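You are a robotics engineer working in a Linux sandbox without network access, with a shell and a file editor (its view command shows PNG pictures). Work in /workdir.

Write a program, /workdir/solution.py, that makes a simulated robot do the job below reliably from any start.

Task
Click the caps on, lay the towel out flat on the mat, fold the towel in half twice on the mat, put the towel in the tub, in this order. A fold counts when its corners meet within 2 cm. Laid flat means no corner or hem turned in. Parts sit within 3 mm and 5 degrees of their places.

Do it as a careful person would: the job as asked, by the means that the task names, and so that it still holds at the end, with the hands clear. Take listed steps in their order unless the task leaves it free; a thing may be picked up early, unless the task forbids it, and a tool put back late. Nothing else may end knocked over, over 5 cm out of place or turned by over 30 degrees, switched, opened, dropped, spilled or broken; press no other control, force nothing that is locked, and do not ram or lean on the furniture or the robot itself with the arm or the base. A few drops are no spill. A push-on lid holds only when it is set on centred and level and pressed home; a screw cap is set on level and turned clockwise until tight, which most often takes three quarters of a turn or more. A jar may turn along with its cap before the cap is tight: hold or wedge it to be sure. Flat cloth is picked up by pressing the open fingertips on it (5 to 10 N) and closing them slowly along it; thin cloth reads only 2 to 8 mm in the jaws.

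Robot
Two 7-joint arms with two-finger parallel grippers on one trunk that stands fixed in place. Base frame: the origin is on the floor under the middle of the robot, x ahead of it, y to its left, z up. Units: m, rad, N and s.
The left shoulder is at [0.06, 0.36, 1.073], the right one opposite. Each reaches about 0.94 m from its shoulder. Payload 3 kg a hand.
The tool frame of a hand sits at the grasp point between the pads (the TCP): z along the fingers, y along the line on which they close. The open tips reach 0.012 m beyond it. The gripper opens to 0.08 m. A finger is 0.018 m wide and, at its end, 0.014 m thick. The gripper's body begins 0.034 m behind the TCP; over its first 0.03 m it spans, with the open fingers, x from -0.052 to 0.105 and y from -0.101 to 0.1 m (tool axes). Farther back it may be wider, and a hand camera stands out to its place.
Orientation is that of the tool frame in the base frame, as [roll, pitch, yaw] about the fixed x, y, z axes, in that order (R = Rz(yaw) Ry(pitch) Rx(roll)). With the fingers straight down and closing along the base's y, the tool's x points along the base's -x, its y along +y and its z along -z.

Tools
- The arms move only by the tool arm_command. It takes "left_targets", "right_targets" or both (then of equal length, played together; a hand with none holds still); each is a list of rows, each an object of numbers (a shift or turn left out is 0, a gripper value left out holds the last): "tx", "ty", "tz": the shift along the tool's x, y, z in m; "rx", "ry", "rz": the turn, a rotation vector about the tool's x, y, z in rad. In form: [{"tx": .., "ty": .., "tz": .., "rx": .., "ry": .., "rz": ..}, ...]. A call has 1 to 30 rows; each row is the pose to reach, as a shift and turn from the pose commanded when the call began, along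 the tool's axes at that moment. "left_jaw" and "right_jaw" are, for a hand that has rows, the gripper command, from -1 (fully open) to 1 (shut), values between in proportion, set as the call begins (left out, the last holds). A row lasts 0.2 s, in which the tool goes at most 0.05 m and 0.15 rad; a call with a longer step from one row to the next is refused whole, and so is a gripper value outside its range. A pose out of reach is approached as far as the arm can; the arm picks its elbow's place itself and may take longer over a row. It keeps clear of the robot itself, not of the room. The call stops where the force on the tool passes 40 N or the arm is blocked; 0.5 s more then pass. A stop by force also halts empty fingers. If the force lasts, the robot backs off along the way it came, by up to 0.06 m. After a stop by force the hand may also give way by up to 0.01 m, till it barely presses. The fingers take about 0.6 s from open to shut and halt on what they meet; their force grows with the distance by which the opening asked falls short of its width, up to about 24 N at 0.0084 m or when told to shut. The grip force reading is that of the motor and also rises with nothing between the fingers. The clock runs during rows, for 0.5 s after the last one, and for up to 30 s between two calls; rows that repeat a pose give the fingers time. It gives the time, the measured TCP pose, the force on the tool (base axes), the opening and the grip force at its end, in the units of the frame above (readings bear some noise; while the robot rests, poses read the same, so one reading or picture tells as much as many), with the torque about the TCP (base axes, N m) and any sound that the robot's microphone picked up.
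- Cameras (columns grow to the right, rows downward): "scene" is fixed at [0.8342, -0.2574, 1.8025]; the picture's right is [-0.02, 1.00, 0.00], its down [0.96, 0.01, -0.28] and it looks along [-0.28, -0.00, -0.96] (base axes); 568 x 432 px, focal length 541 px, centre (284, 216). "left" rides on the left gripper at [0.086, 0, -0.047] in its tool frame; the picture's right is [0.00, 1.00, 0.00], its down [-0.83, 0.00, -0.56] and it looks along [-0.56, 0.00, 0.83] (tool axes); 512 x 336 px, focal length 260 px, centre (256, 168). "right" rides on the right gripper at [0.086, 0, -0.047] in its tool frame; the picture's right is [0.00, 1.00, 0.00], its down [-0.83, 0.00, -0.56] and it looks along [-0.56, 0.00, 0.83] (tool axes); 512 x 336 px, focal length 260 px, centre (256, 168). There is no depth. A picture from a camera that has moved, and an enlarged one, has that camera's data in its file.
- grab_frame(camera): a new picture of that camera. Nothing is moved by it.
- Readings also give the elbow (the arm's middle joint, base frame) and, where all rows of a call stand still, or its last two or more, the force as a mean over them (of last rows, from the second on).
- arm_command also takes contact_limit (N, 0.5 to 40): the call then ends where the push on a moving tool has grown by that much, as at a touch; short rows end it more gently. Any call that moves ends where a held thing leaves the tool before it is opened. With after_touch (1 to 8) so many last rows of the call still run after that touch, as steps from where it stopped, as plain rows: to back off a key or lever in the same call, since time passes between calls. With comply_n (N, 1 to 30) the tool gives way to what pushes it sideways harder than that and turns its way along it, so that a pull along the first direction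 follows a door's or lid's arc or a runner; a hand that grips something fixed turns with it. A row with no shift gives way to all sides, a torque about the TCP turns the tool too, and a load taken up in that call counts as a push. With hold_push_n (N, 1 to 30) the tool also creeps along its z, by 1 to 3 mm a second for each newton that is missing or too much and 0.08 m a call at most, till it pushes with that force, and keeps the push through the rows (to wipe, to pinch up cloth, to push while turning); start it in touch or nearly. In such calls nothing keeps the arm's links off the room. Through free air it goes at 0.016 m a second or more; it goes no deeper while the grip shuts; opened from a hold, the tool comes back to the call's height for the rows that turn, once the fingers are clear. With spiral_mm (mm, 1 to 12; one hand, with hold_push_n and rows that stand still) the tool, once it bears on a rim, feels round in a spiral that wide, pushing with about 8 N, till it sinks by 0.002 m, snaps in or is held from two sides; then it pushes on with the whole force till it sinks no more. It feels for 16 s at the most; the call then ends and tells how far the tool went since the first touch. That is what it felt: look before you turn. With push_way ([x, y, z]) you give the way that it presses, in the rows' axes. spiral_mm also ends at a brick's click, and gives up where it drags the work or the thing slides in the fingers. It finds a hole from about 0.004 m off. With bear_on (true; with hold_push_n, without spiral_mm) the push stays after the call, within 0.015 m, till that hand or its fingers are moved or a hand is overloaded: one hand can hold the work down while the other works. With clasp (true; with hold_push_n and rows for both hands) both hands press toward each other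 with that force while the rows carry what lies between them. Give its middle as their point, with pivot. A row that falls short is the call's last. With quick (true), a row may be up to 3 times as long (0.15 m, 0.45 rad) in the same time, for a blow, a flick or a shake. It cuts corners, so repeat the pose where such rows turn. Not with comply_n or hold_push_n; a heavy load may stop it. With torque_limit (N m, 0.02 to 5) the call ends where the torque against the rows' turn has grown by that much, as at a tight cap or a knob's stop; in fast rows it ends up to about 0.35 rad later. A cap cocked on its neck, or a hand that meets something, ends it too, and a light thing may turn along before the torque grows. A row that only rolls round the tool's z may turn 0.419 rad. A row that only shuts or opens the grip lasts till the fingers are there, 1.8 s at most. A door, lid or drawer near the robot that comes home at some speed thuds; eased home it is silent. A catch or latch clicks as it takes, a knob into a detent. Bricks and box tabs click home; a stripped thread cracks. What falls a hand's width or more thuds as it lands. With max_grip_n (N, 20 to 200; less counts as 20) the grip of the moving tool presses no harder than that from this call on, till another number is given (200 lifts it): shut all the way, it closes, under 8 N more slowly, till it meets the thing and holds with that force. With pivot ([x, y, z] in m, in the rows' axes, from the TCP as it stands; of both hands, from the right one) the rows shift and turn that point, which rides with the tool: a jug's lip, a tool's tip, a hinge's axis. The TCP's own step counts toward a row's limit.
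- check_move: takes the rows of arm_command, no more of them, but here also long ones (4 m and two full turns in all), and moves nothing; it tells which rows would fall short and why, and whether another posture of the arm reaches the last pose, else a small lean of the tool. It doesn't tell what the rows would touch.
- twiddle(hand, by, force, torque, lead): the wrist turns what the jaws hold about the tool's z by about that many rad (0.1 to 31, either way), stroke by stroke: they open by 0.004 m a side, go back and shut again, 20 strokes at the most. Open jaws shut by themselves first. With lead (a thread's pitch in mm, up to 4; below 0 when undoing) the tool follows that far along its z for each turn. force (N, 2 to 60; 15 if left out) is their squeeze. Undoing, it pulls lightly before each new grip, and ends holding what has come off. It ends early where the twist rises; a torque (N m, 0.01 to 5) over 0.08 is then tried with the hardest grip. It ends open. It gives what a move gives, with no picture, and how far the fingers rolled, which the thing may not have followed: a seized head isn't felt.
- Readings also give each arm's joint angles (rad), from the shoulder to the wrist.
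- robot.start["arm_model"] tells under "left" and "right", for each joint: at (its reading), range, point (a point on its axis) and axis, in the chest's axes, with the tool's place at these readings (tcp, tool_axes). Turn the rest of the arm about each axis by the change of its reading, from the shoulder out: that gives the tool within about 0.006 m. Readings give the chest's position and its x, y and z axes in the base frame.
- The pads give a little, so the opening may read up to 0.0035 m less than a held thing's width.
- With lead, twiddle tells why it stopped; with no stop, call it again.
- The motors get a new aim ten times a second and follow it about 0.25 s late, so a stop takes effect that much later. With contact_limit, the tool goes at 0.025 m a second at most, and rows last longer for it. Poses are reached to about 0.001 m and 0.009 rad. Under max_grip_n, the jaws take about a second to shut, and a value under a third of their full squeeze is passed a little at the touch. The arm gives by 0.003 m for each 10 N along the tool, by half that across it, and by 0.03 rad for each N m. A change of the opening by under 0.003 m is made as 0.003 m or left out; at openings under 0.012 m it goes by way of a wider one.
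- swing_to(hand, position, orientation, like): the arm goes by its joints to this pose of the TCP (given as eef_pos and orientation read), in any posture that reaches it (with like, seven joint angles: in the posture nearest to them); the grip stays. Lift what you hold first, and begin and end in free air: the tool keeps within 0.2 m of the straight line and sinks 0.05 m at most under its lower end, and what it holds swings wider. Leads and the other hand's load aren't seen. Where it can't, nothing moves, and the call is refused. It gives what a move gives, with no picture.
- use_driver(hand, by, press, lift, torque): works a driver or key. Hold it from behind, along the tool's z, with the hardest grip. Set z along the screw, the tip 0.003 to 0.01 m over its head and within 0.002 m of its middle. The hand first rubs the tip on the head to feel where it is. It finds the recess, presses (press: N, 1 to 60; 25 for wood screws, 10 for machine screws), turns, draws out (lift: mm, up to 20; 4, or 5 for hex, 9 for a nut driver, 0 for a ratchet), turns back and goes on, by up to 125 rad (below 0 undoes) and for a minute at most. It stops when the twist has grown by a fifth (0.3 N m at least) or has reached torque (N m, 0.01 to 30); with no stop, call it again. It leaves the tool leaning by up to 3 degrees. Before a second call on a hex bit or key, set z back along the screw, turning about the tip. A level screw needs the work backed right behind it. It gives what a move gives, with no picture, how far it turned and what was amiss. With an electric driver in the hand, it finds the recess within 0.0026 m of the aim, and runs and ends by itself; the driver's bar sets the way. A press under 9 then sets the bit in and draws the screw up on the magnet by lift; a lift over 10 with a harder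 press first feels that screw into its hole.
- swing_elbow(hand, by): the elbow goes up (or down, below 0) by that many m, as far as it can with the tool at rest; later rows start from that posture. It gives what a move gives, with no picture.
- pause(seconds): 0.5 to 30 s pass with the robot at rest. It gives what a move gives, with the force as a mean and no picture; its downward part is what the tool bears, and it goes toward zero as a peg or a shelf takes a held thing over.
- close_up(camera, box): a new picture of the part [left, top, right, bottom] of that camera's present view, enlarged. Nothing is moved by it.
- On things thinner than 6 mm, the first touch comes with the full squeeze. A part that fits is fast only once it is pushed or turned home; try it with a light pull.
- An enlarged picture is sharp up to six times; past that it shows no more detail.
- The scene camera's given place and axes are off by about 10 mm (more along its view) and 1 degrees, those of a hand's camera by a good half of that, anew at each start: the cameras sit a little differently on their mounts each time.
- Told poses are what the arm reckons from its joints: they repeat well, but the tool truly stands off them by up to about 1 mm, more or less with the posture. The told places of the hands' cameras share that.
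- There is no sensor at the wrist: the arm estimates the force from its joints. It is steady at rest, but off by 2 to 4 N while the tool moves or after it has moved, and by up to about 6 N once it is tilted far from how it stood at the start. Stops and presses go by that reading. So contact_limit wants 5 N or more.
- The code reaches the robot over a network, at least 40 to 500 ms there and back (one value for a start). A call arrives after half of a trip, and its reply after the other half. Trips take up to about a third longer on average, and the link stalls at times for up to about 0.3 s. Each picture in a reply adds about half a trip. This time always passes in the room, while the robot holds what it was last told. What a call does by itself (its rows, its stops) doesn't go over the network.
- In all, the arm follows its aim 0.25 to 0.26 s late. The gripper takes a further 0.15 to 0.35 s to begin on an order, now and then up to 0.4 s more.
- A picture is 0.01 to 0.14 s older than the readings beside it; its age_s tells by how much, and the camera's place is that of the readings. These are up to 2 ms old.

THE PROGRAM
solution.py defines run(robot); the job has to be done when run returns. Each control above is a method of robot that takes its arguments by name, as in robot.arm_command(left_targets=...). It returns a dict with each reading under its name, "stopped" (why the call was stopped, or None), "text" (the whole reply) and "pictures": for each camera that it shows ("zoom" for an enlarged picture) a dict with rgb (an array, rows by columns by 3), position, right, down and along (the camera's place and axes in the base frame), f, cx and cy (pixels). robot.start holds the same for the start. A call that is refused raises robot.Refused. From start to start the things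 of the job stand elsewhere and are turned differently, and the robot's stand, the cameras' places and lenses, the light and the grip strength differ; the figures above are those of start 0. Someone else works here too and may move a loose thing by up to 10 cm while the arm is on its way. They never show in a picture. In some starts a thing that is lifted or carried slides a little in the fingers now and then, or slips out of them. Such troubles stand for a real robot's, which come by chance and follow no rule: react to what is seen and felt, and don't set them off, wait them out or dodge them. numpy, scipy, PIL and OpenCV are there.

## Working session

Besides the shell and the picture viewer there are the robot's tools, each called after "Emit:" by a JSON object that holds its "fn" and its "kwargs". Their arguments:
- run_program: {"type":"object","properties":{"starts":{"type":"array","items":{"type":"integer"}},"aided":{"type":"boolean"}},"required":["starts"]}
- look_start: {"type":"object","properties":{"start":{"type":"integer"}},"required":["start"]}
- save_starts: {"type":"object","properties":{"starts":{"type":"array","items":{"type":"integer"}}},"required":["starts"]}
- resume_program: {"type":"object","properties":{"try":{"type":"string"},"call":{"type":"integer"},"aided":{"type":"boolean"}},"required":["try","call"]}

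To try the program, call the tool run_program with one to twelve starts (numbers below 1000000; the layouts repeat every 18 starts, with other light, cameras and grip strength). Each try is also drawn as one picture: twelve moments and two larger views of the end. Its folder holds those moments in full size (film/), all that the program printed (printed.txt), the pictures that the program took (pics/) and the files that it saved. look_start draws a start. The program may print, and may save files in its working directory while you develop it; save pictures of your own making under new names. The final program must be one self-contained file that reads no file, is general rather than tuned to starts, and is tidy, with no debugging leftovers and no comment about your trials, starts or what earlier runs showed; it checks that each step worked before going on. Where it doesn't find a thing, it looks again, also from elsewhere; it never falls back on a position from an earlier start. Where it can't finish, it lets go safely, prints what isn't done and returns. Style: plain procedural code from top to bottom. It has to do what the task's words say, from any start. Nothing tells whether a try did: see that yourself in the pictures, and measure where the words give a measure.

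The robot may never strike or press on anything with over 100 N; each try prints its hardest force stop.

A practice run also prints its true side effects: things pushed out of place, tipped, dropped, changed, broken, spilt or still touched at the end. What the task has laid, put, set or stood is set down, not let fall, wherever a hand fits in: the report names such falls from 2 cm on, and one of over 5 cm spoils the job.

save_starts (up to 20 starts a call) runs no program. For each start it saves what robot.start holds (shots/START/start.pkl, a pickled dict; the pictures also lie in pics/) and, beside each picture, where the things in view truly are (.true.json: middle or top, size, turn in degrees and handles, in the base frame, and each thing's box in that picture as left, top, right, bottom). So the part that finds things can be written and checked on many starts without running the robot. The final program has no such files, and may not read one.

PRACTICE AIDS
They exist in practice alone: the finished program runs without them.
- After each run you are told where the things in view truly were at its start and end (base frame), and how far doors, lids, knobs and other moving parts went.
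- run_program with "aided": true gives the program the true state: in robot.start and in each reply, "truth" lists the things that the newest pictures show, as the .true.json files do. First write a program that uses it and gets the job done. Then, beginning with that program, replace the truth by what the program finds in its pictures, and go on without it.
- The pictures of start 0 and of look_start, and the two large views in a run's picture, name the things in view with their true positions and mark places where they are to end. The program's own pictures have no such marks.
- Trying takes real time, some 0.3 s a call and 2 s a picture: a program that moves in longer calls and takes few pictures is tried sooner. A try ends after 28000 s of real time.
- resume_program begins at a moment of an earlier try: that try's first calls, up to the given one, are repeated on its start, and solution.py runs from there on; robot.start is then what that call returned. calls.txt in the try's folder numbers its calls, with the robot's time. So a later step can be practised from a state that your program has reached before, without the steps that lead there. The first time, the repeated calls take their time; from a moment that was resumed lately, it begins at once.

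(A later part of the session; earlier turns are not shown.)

```bash
cd /workdir && wc -l src/*.py dev/*.py && cat src/a_base.py
```

```text
   513 src/a_base.py
   265 src/b_caps.py
   598 src/c_cloth.py
   230 src/d_fold.py
   440 dev/a_base_geo.py
   373 dev/c_cloth_v1.py
   403 dev/c_cloth_v2.py
   461 dev/c_cloth_v3.py
   484 dev/c_cloth_v4.py
   554 dev/c_cloth_v5.py
   556 dev/c_cloth_v6.py
   556 dev/c_cloth_v7.py
    11 dev/cache.py
   179 dev/d_fold_v1.py
   179 dev/d_fold_v2.py
   187 dev/d_fold_v3.py
   107 dev/dev.py
    52 dev/e0.py
    19 dev/e1.py
    11 dev/e2.py
    30 dev/e3.py
    37 dev/e4.py
    60 dev/e5.py
    33 dev/f1.py
    29 dev/f2.py
    11 dev/fl.py
    16 dev/grid.py
    12 dev/kin.py
     9 dev/lg.py
   138 dev/lib0.py
    12 dev/logp.py
    18 dev/mont.py
    17 dev/off.py
    20 dev/st.py
    18 dev/t1.py
    12 dev/t10.py
    17 dev/t11.py
    42 dev/t12.py
    14 dev/t13.py
    34 dev/t14.py
    10 dev/t15.py
     4 dev/t16.py
    13 dev/t17.py
    24 dev/t18.py
    12 dev/t19.py
    42 dev/t2.py
    17 dev/t20.py
    29 dev/t21.py
    11 dev/t22.py
    10 dev/t23.py
     7 dev/t24.py
    13 dev/t25.py
     9 dev/t26.py
     7 dev/t27.py
    12 dev/t3.py
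    12 dev/t4.py
    12 dev/t5.py
     8 dev/t6.py
    41 dev/t7.py
     9 dev/t8.py
    11 dev/t9.py
    14 dev/t_kin.py
    22 dev/viz.py
    24 dev/w1.py
    33 dev/w2.py
    27 dev/w3.py
    37 dev/x1.py
    26 dev/x2.py
    29 dev/x3.py
    17 dev/x4.py
    12 dev/x5.py
    33 dev/x6.py
    33 dev/x7.py
     5 dev/x8.py
     6 dev/y1.py
    56 dev/y2.py
    40 dev/y3.py
    40 dev/y4.py
    66 dev/z1.py
    32 dev/z2.py
    57 dev/z3.py
    61 dev/z4.py
     9 dev/z5.py
    17 dev/z6.py
    13 dev/z7.py
    23 dev/z8.py
    35 dev/z9.py
    73 dev/zc.py
     8 dev/zm.py
  7918 total
"""Click the port caps on, lay the towel flat on the mat, fold it twice and put it in the tub.

A hand's pose is [x, y, z, yaw, lean_x, lean_y]: the TCP, the turn about the vertical (0: closing
along y, camera on the robot's side) and how far the fingers lean toward +x and +y (rad).
"""
import itertools
from types import SimpleNamespace

import cv2
import numpy as np
from scipy.optimize import least_squares
from scipy.spatial.transform import Rotation

TABLE = 0.74
MAT_TOP = 0.741
MAT_SIDE = 0.36
TIP = 0.012                     # the fingertips reach this far beyond the TCP
SIDES = ("left", "right")
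OTHER = {"left": "right", "right": "left"}
INWARD = {"left": -1, "right": 1}
CHEST = np.array([0.0, 0.0, 1.073])
SHOULDER = {side: CHEST + [0.06, -0.36 * INWARD[side], 0.0] for side in SIDES}
FINGERS_DOWN = np.diag([-1.0, 1.0, -1.0])

# The bench around the mat's middle, as boxes (x from, x to, y from, y to, top).
BENCH = np.array([
    [-2.0, 2.0, -1.0, -0.395, 3.0],         # wall
    [-0.35, 1.0, 0.555, 1.5, 0.88],         # side counter
    [-0.15, 0.6, 0.585, 1.5, 0.96],         # things on the counter
    [0.05, 0.6, 0.61, 1.5, 1.22],           # press
    [0.33, 0.7, -0.21, 0.21, 1.01],         # leaflet
    [0.22, 0.27, -0.165, -0.115, 0.815],    # filter bell
    [0.22, 0.29, -0.09, 0.06, 0.78],        # filter base
    [0.245, 0.265, -0.025, -0.005, 0.867],  # its stem
    [0.22, 0.25, 0.085, 0.115, 0.79],       # new screen
    [0.235, 0.265, 0.145, 0.175, 0.79],     # burnt screen
    [0.26, 0.30, 0.20, 0.24, 0.751],        # screen retainer
    [0.135, 0.225, -0.33, -0.21, 0.77],     # scrap tray
])

W = SimpleNamespace()           # the robot, its last readings and what has been found so far


class Unfinished(Exception):
    """A step could not be done."""


# ---------------------------------------------------------------- geometry

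def unit(v):
    v = np.asarray(v, float)
    return v / max(np.linalg.norm(v), 1e-9)


def heading(v):
    return float(np.arctan2(v[1], v[0]))


def toward(angle):
    return np.array([np.cos(angle), np.sin(angle)])


def left_of(v):
    return np.array([-v[1], v[0]])


def wrap(angle, period=2 * np.pi):
    return (angle + period / 2) % period - period / 2


def pose_at(xy, z, yaw=0.0, lean=(0.0, 0.0)):
    return np.array([xy[0], xy[1], z, yaw, lean[0], lean[1]], float)


def raised(pose, by):
    return pose + [0, 0, by, 0, 0, 0]


def axes_of(pose):
    """The tool's axes at a pose, or at each of several."""
    pose = np.asarray(pose)
    lean = Rotation.from_rotvec(pose[..., [5, 4, 3]] * [1, -1, 0])
    return (lean * Rotation.from_rotvec(pose[..., 3:4] * [0, 0, 1])).as_matrix() @ FINGERS_DOWN


# ---------------------------------------------------------------- room for the arms

def arm_frames(side, joints):
    """For rows of joint angles: a point on each joint's axis, the axes, the TCP and the tool's axes."""
    model = W.robot.start["arm_model"][side]
    turn, shift = np.tile(np.eye(3), (len(joints), 1, 1)), np.tile(CHEST, (len(joints), 1))
    points, axes = [], []
    for angle, point, axis in zip((joints - model["at"]).T, model["point"], model["axis"]):
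        points.append(turn @ point + shift)
        axes.append(turn @ axis)
        cross = np.cross(np.eye(3), axis)
        angle = angle[:, None, None]
        turn = turn @ (np.eye(3) + np.sin(angle) * cross + (1 - np.cos(angle)) * (cross @ cross))
        shift = points[-1] - turn @ point
    return (np.stack(points, 1), np.stack(axes, 1), turn @ model["tcp"] + shift,
            turn @ np.transpose(model["tool_axes"]))


def posture(side, poses, tuck=0.0):
    """Joint angles for poses, with the elbow up and `tuck` m inward, and how far each falls short."""
    poses = np.atleast_2d(poses)
    wanted, limits = axes_of(poses), np.array(W.robot.start["arm_model"][side]["range"])
    out = poses[:, :2] - 0.207 * wanted[:, :2, 2] - SHOULDER[side][:2]
    bearing = np.arctan2(out[:, 1], out[:, 0])
    inward = INWARD[side] * np.c_[-np.sin(bearing), np.cos(bearing), 0 * bearing]
    joints = np.tile([8 * tuck, 0.4, -8 * tuck, 2.0, 0.0, 0.8, 0.0], (len(poses), 1))
    joints[:, 0] += INWARD[side] * bearing
    joints[:, 6] += INWARD[side] * (bearing - poses[:, 3])
    easy = np.diag([0, 0, 0.002, 0, 0.004, 0, 0])
    for _ in range(16):
        points, axes, tcp, tool = arm_frames(side, joints)
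        miss = np.c_[poses[:, :3] - tcp, 0.15 * np.cross(tool, wanted, axis=1).sum(2)]
        elbow = np.cross(axes, points[:, 3:4] - points) @ inward[..., None] * (np.arange(7) < 3)[:, None]
        slopes = np.concatenate([np.cross(axes, tcp[:, None] - points), 0.3 * axes, 0.06 * elbow,
                                 np.broadcast_to(easy, (len(poses), 7, 7))], 2)
        errors = np.c_[miss, 0.06 * (tuck - ((points[:, 3] - SHOULDER[side]) * inward).sum(1)), -joints @ easy]
        change = np.linalg.solve(slopes @ slopes.transpose(0, 2, 1) + 2e-5 * np.eye(7), slopes @ errors[..., None])[..., 0]
        joints = joints + change / np.maximum(1, abs(change).max(1, keepdims=True) / 0.4)
        joints = np.clip(joints, limits[:, 0] + [0.1, 0.1, 0.1, 0.55, 0.1, 0.1, 0.1], limits[:, 1] - 0.06)
    return joints, np.linalg.norm(miss, axis=1)


def followed(side, joints, start, end):
    """The postures that the arm passes on a straight way, and how far it falls short at the end."""
    limits = np.array(W.robot.start["arm_model"][side]["range"])
    steps = 2 + int(np.linalg.norm(end[:3] - start[:3]) / 0.02 + np.linalg.norm(end[3:] - start[3:]) / 0.1)
    poses, path = np.linspace(start, end, steps), []
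    for position, wanted in zip(poses[:, :3], axes_of(poses)):
        for _ in range(3):
            points, axes, tcp, tool = (part[0] for part in arm_frames(side, joints[None]))
            miss = np.r_[position - tcp, 0.5 * np.cross(tool, wanted, axis=0).sum(1)]
            free = (joints > limits[:, 0]) & (joints < limits[:, 1])
            slopes = np.c_[np.cross(axes, tcp - points), axes] * np.where(free, 1, 0.1)[:, None]
            change = slopes @ np.linalg.solve(slopes.T @ slopes + 1e-4 * np.eye(6), miss)
            joints = np.clip(joints + change * np.where(free, 1, 0.1), limits[:, 0], limits[:, 1])
        path.append(joints)
    return np.array(path), float(np.linalg.norm(miss * [1, 1, 1, 0.2, 0.2, 0.2]))


def hand_balls(gap):
    """Balls (x, y, z, radius) in tool axes that cover the hand; the last six are the fingers."""
    balls = [(x, y, z, 0.008) for x in (-0.018, 0.018) for y in np.linspace(-0.093, 0.093, 11)
             for z in (-0.042, -0.09)]
    balls += [(-0.044, y, z, 0.008) for y in (-0.01, 0.01) for z in (-0.046, -0.07)]
    balls += [(0.09, 0, -0.054, 0.02), (0.055, 0, -0.068, 0.012), (0, 0, -0.13, 0.048)]
    balls += [(0, way * (gap / 2 + out), z, 0.009) for way in (-1, 1)
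              for out, z in ((0.006, 0.002), (0.008, -0.012), (0.016, -0.027))]
    return np.array(balls)


def arm_balls(side, joints, gap):
    """For rows of joint angles, the centres and radii of balls that cover the links and the hand."""
    points, axes, tcp, tool = arm_frames(side, joints)
    elbow, wrist, forearm, along = points[:, 3], points[:, 5], INWARD[side] * axes[:, 4], tool[..., 2]
    across = -INWARD[side] * np.cross(along, tcp - wrist) / 0.088
    links = [(tcp - 0.207 * along, 0.05), (tcp - 0.257 * along, 0.048), (wrist, 0.06),
             (wrist + 0.075 * across, 0.055), (wrist - 0.12 * forearm + 0.07 * across, 0.04),
             (wrist - 0.24 * forearm, 0.065), (elbow + 0.065 * axes[:, 3], 0.065),
             (elbow - 0.065 * axes[:, 3], 0.065)]
    hand = hand_balls(gap)
    centres = np.concatenate([np.stack([centre for centre, _ in links], 1),
                              tcp[:, None] + hand[:, :3] @ tool.transpose(0, 2, 1)], 1)
    return centres, np.r_[[radius + 0.01 for _, radius in links], hand[:, 3]]


def box_gap(centres, radii, boxes):
    """For each set of balls, the least distance to boxes that stand up from the floor."""
    p = centres[..., None, :]
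    d = np.stack([np.maximum(boxes[:, 0] - p[..., 0], p[..., 0] - boxes[:, 1]),
                  np.maximum(boxes[:, 2] - p[..., 1], p[..., 1] - boxes[:, 3]),
                  p[..., 2] - boxes[:, 4]], -1)
    outside = np.linalg.norm(np.maximum(d, 0), axis=-1) + np.minimum(d.max(-1), 0)
    return (outside - radii[:, None]).min((-1, -2))


def clearance(side, joints, gap=0.0, things=None):
    """For rows of joint angles, the arm's least distance from the bench and the things on it."""
    centres, radii = arm_balls(side, joints, gap)
    gaps = [box_gap(centres - [*W.mat, 0], radii, BENCH), (centres[..., 2] - radii)[:, :-6].min(1) - TABLE + 0.004]
    for middle, yaw, boxes in W.things.values() if things is None else things:
        turn = Rotation.from_rotvec([0, 0, yaw]).as_matrix()
        gaps.append(box_gap((centres - [*middle, 0]) @ turn, radii, boxes))
    return np.min(gaps, 0)


def room(side, poses, gap=0.0, things=None, tuck=0.0):
    """The clearance at each pose; below zero also where the pose is out of reach."""
    joints, miss = posture(side, poses, tuck)
    return np.where(miss < 0.001, clearance(side, joints, gap, things), -0.01 - miss)


def room_between(joints):
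    """The least distance between the two arms, for rows of joint angles ({side: rows})."""
    (a, a_radii), (b, b_radii) = (arm_balls(side, np.atleast_2d(joints[side]), 0.05) for side in SIDES)
    return (np.linalg.norm(a[:, :, None] - b[:, None], axis=-1) - a_radii[:, None] - b_radii).min((1, 2))


def way_room(ways, starts):
    """The least room that the arms have on their ways ({side: poses}) from postures ({side: joints})."""
    paths, space = {side: joints_of(side) for side in SIDES}, 0.012
    for side, way in ways.items():
        path = [starts[side][None]]
        for start, end in zip(way, way[1:]):
            leg, miss = followed(side, path[-1][-1], start, end)
            path.append(leg[np.linspace(0, len(leg) - 1, 7, dtype=int)[1:]])
            space = min(space, 0.012 - 3 * max(miss - 0.002, 0))
        paths[side] = np.vstack(path)
        space = min(space, clearance(side, paths[side], 0.03).min())
    return min(space, room_between(paths).min())


def within_reach(side, pose):
    """The pose, leaned away from the shoulder or toward it as far as is needed to reach it."""
    distance = np.linalg.norm(pose[:3] - SHOULDER[side])
    if 0.37 < distance < 0.55:
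        return pose
    out = unit(pose[:2] - SHOULDER[side][:2]) * (1.2 if distance > 0.5 else -0.5)
    leaned = pose + np.outer(np.linspace(0, 1, 25), [0, 0, 0, 0, *out])
    return leaned[np.maximum(posture(side, leaned)[1], 0.0008).argmin()]


# ---------------------------------------------------------------- motion

def call(control, **arguments):
    reply = getattr(W.robot, control)(**arguments)
    W.now.update(reply)
    W.snaps += "snap" in reply.get("heard", "")
    return reply


def measured(side):
    axes = Rotation.from_euler("xyz", W.now[side + "_orientation"]).as_matrix()
    return np.array(W.now[side + "_eef_pos"]), axes


def joints_of(side):
    return np.array(W.now[side + "_joint angles"])


def pose_of(side):
    position, axes = measured(side)
    lean = unit(axes[:2, 2]) * np.arccos(np.clip(-axes[2, 2], -1, 1))
    upright = axes_of(pose_at((0, 0), 0, 0, lean)) @ FINGERS_DOWN
    yaw = heading(-(upright.T @ axes)[:, 0])
    guess = heading(position - SHOULDER[side]) - INWARD[side] * joints_of(side)[6]
    return np.array([*position, guess + wrap(yaw - guess), *lean])


def opening(side):
    return W.now[side + "_finger_gap"]


def jaw_value(gap):
    return float(np.clip(1 - gap / 0.04, -1, 1))


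def row_to(origin, pose):
    position, axes = origin
    shift = axes.T @ (pose[:3] - position)
    turn = Rotation.from_matrix(axes.T @ axes_of(pose)).as_rotvec()
    return dict(zip(("tx", "ty", "tz", "rx", "ry", "rz"), map(float, (*shift, *turn))))


def move(ways, step=0.045, gaps=None, rest=0, **options):
    """Take hands through their poses together ({side: poses}); returns why it stopped, if it did."""
    ways = {side: np.vstack([pose_of(side), poses]) for side, poses in ways.items()}
    legs = np.diff(np.stack(list(ways.values())), axis=1)
    cost = np.maximum(np.linalg.norm(legs[..., :3], axis=-1) / step,
                      np.linalg.norm(legs[..., 3:], axis=-1) / 0.13).max(0) + 1e-6
    knots = np.r_[0, np.cumsum(cost)]
    times = np.linspace(0, knots[-1], int(np.ceil(knots[-1])) + 1)[1:]
    times = np.r_[times, [knots[-1]] * rest]
    paths = {side: np.stack([np.interp(times, knots, column) for column in way.T], 1)
             for side, way in ways.items()}
    origins = {side: measured(side) for side in ways}
    options.update({side + "_jaw": jaw_value(gap) for side, gap in (gaps or {}).items()})
    for first in range(0, len(times), 30):
        part = {side: path[first:first + 30] for side, path in paths.items()}
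        rows = {side + "_targets": [row_to(origins[side], pose) for pose in part[side]] for side in ways}
        stopped = call("arm_command", **rows, **options)["stopped"]
        if stopped:
            return stopped
        origins = {side: (part[side][-1, :3], axes_of(part[side][-1])) for side in ways}
    return None


def stand(sides, rows=1, gap=None, **options):
    """Keep hands where they are for some rows, with a new opening if one is given."""
    for side in sides:
        options[side + "_targets"] = [{"tz": 0.0}] * rows
        if gap is not None:
            options[side + "_jaw"] = jaw_value(gap)
    return call("arm_command", **options)


def swing(side, pose, joints):
    """Take a hand to a pose by its joints, so that the arm ends in a known posture."""
    angles = Rotation.from_matrix(axes_of(pose)).as_euler("xyz")
    try:
        call("swing_to", hand=side, position=pose[:3].tolist(), orientation=angles.tolist(), like=joints.tolist())
    except W.robot.Refused as e:
        say('REFUSED', e)
        move({side: pose})


def travel(side, goal, gap=None, height=0.90, tuck=0.0, above=0.0):
    """Take a hand to a pose, or to a point `above` it, by a way that is clear of the room and the other arm."""
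    here, hover, ways = pose_of(side), raised(goal, above), []
    arrived = followed(side, posture(side, goal, tuck)[0][0], goal, hover)[0][-1]
    for lift, inset in ((0, 0), (0, 0.05), (0.03, 0.05), (0.03, 0.1), (0.08, 0.1), (0.15, 0.15)):
        ends, legs, short = [], [], 0.0
        for pose, joints in ((here, joints_of(side)), (hover, arrived)):
            end = pose.copy()
            if end[2] < height + lift + 0.03 * bool(inset):
                end[:3] = *(end[:2] + inset * unit(W.mat + [-0.05, 0] - end[:2])), max(end[2], height + lift)
                end = within_reach(side, end)
            leg, miss = followed(side, joints, pose, end)
            ends, legs, short = ends + [end], legs + [leg], max(short, miss - 0.002)
        path = np.vstack([legs[0][1:], np.linspace(legs[0][-1], legs[1][-1], 16), legs[1][:0:-1]])
        crossing = slice(len(legs[0]), len(legs[0]) + 14)
        space = min(clearance(side, path[crossing], 0.06).min(), clearance(side, path).min() + 0.012, 0.012,
                    room_between({side: path, OTHER[side]: joints_of(OTHER[side])}).min() + 0.02) - 3 * short
        ways.append((space, ends, legs[1][-1]))
        if space == 0.012:
            break
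    space, ends, joints = max(ways, key=lambda way: way[0])
    if space < 0.008: say('tight way', space)
    if np.linalg.norm(ends[0] - here) > 0.005:
        move({side: ends[0]})
    swing(side, ends[1], joints)
    if gap is not None or np.linalg.norm(ends[1] - hover) > 0.001:
        move({side: hover}, gaps=None if gap is None else {side: gap})


def parking(side):
    """A pose from which the arm hides nothing on the mat and leaves the other arm its room."""
    if side == "left":
        return pose_at((0.38, W.mat[1] + 0.56), 1.08, -np.pi / 2)
    return pose_at((0.44, min(W.mat[1] - 0.22, -0.37)), 1.02)


def holds_cloth(side):
    return 0.0011 < opening(side) < 0.013


def park(*sides):
    """Take hands out of the way, unless they hold the towel."""
    for side in sides:
        if not holds_cloth(side) and np.linalg.norm(pose_of(side)[:3] - parking(side)[:3]) > 0.01:
            travel(side, parking(side))


# ---------------------------------------------------------------- cameras

def colour_cast(rgb):
    """The tint that a camera gives to the grey things which fill most of its view."""
    pixels = cv2.blur(rgb.astype(np.float32), (5, 5))[::4, ::4].reshape(-1, 3)
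    pixels = pixels[(pixels.min(1) > 50) & (pixels.max(1) < 245)]
    tints, cast = pixels / pixels.mean(1, keepdims=True), np.ones(3, np.float32)
    for spread in (0.16, 0.08, 0.04):
        grey = abs(tints - cast).max(1) < spread
        if grey.sum() > 100:
            cast = np.median(tints[grey], 0)
    return cast


def corrected(picture, camera, error=None):
    """A picture with its camera's true place, from the error of the mount (turn, shift)."""
    error = W.error[camera] if error is None else error
    axes = np.stack([picture["right"], picture["down"], picture["along"]], 1)
    return SimpleNamespace(rgb=picture["rgb"], told=picture, camera=camera, f=picture["f"],
                           centre=np.array([picture["cx"], picture["cy"]]) - 0.5,
                           eye=picture["position"] + axes @ error[3:],
                           axes=axes @ cv2.Rodrigues(np.array(error[:3], float))[0])


def look(camera):
    return corrected(call("grab_frame", camera=camera)["pictures"][camera], camera)


def expected_view(side, position, axes):
    """The camera of a hand whose tool is at this position, with these axes."""
    start = W.robot.start
    view = corrected(start["pictures"][side], side)
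    turn = axes @ Rotation.from_euler("xyz", start[side + "_orientation"]).as_matrix().T
    view.eye, view.axes = position + turn @ (view.eye - start[side + "_eef_pos"]), turn @ view.axes
    return view


def close_look(camera, points, margin):
    """An enlarged picture of the part of a hand camera's view that holds the points."""
    view = expected_view(camera, *measured(camera))
    pixels, size = project(view, points), np.array(view.rgb.shape[1::-1])
    low = np.clip(pixels.min(0) - margin, 0, size - 40)
    high = np.clip(pixels.max(0) + margin, low + 40, size)
    reply = call("close_up", camera=camera, box=[int(v) for v in (*low, *high)])
    return corrected(reply["pictures"]["zoom"], camera)


def project(view, points):
    local = (np.asarray(points, float) - view.eye) @ view.axes
    return view.centre + view.f * local[..., :2] / np.maximum(local[..., 2:], 1e-3)


def on_plane(view, pixels, z):
    flat = (np.asarray(pixels, float) - view.centre) / view.f
    rays = np.concatenate([flat, np.ones_like(flat[..., :1])], -1) @ view.axes.T
    return view.eye[:2] + rays[..., :2] * (z - view.eye[2]) / np.minimum(rays[..., 2:], -1e-3)


def from_above(view, image, corner, size, z, cell):
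    """An image of the view laid onto the plane at z: rows run along x, columns along y."""
    x, y = np.meshgrid(*(corner[i] + np.arange(0, size[i], cell) for i in (0, 1)), indexing="ij")
    pixels = project(view, np.stack([x, y, np.full_like(x, z)], -1)).astype(np.float32)
    return cv2.remap(image, pixels[..., 0], pixels[..., 1], cv2.INTER_LINEAR)


def channels(view):
    smooth = cv2.GaussianBlur(view.rgb.astype(np.float32), (0, 0), 0.7) / W.cast[view.camera]
    return smooth[..., 0], smooth[..., 1], smooth[..., 2]


def contours_of(mask, least=0):
    found = cv2.findContours(mask.astype(np.uint8), cv2.RETR_EXTERNAL, cv2.CHAIN_APPROX_NONE)[0]
    return sorted((c[:, 0] for c in found if cv2.contourArea(c) > least), key=cv2.contourArea, reverse=True)


def looking(side, target, yaw, distance, slant):
    """The pose from which the hand's camera sees a point, looking `slant` off the vertical."""
    pose = pose_at(target, 0, yaw, (slant - 0.597) * toward(yaw))
    sight = np.r_[np.sin(slant) * toward(yaw), -np.cos(slant)]
    pose[:3] = np.r_[target[:2], TABLE] - distance * sight - axes_of(pose) @ [0.086, 0, -0.047]
    return within_reach(side, pose)


# ---------------------------------------------------------------- the mat, and the cameras' true places

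def greenness(view):
    r, g, b = channels(view)
    return np.where(g > 0.93 * b, (g - r) / (g + r + 10), 0).astype(np.float32)


def rough_mat(views):
    """The middle of the square that holds the most green, or None."""
    corner, cell = np.array([0.1, -1.0]), 0.004
    green = np.max([from_above(view, greenness(view), corner, (1.0, 1.6), MAT_TOP, cell) > 0.16
                    for view in views], 0)
    cover = cv2.blur(green.astype(np.float32), (int(MAT_SIDE / cell),) * 2, borderType=cv2.BORDER_CONSTANT)
    if cover.max() < 0.4:
        return None
    return corner + cell * np.argwhere(cover > cover.max() - 0.01).mean(0)


def mat_edge(view):
    """Pixels on the outline of the mat."""
    r, g, _ = channels(view)
    excess = (g - r) * cv2.dilate(np.uint8(greenness(view) > 0.16), np.ones((5, 5)))
    plateau = cv2.dilate(cv2.blur(excess, (3, 3)), np.ones((9, 9)))
    outline = contours_of(cv2.resize(excess - 0.5 * plateau, None, fx=2, fy=2) > 0)[0][::6] / 2 - 0.25
    inside = (outline > 2).all(1) & (outline < np.array(view.rgb.shape[1::-1]) - 3).all(1)
    return outline[inside]


def fit_cameras(views):
    """Fit the mat's place, the hand cameras' mounts and the blur of edges to the mat's outline."""
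    edges = [(SIDES.index(view.camera), view.told, mat_edge(view)) for view in views]

    def misfit(x):
        parts = [x[2:3] / 0.002, x[3:15] / np.tile([0.02] * 3 + [0.01] * 3, 2) * 0.3]
        for index, told, pixels in edges:
            view = corrected(told, SIDES[index], x[3 + 6 * index:9 + 6 * index])
            points = on_plane(view, pixels, MAT_TOP)
            local = (points - x[:2]) @ np.array([toward(x[2]), left_of(toward(x[2]))]).T
            distance = np.hypot(np.linalg.norm(points - view.eye[:2], axis=1), view.eye[2] - MAT_TOP)
            parts.append((abs(local).max(1) - MAT_SIDE / 2) * view.f / distance + 100 * x[15])
        return np.concatenate(parts)

    x = np.r_[W.mat, 0, W.error["left"], W.error["right"], 0.005]
    for scale in (10, 3, 1, 0.5):
        x = least_squares(misfit, x, loss="cauchy", f_scale=scale, x_scale=0.01, max_nfev=25).x
    W.mat, W.error["left"], W.error["right"] = x[:2], x[3:9], x[9:15]
    return np.mean(abs(misfit(x)) < 1)


def find_mat():
    views = [corrected(W.robot.start["pictures"][name], name) for name in W.error]
    W.mat = rough_mat(views)
    if W.mat is None:
        move({side: pose_at((0.42, SHOULDER[side][1] * 0.9), 1.12) for side in SIDES})
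        W.mat = rough_mat([look(name) for name in W.error])
    if W.mat is None:
        raise Unfinished("the mat was not found")
    sights = {"left": [((-0.05, 0.06), -1.5, 0.40), ((-0.08, 0.08), -0.8, 0.36), ((-0.13, 0.14), 0.3, 0.2)],
              "right": [((-0.05, -0.03), 0.0, 0.42), ((-0.10, 0.02), 1.2, 0.30), ((-0.12, -0.13), -1.2, 0.2)]}
    views = []
    for side in SIDES:
        park(OTHER[side])
        for offset, yaw, distance in sights[side]:
            travel(side, looking(side, W.mat + offset, yaw, distance, 0.5))
            views.append(look(side))
    if fit_cameras(views) < 0.5:
        raise Unfinished("the mat's outline does not fit the pictures")


def begin(robot):
    W.robot, W.now, W.things, W.twist, W.snaps = robot, dict(robot.start), {}, {}, 0
    W.error = {name: np.zeros(6) for name in ("scene", *SIDES)}
    W.cast = {name: colour_cast(robot.start["pictures"][name]["rgb"]) for name in W.error}
```

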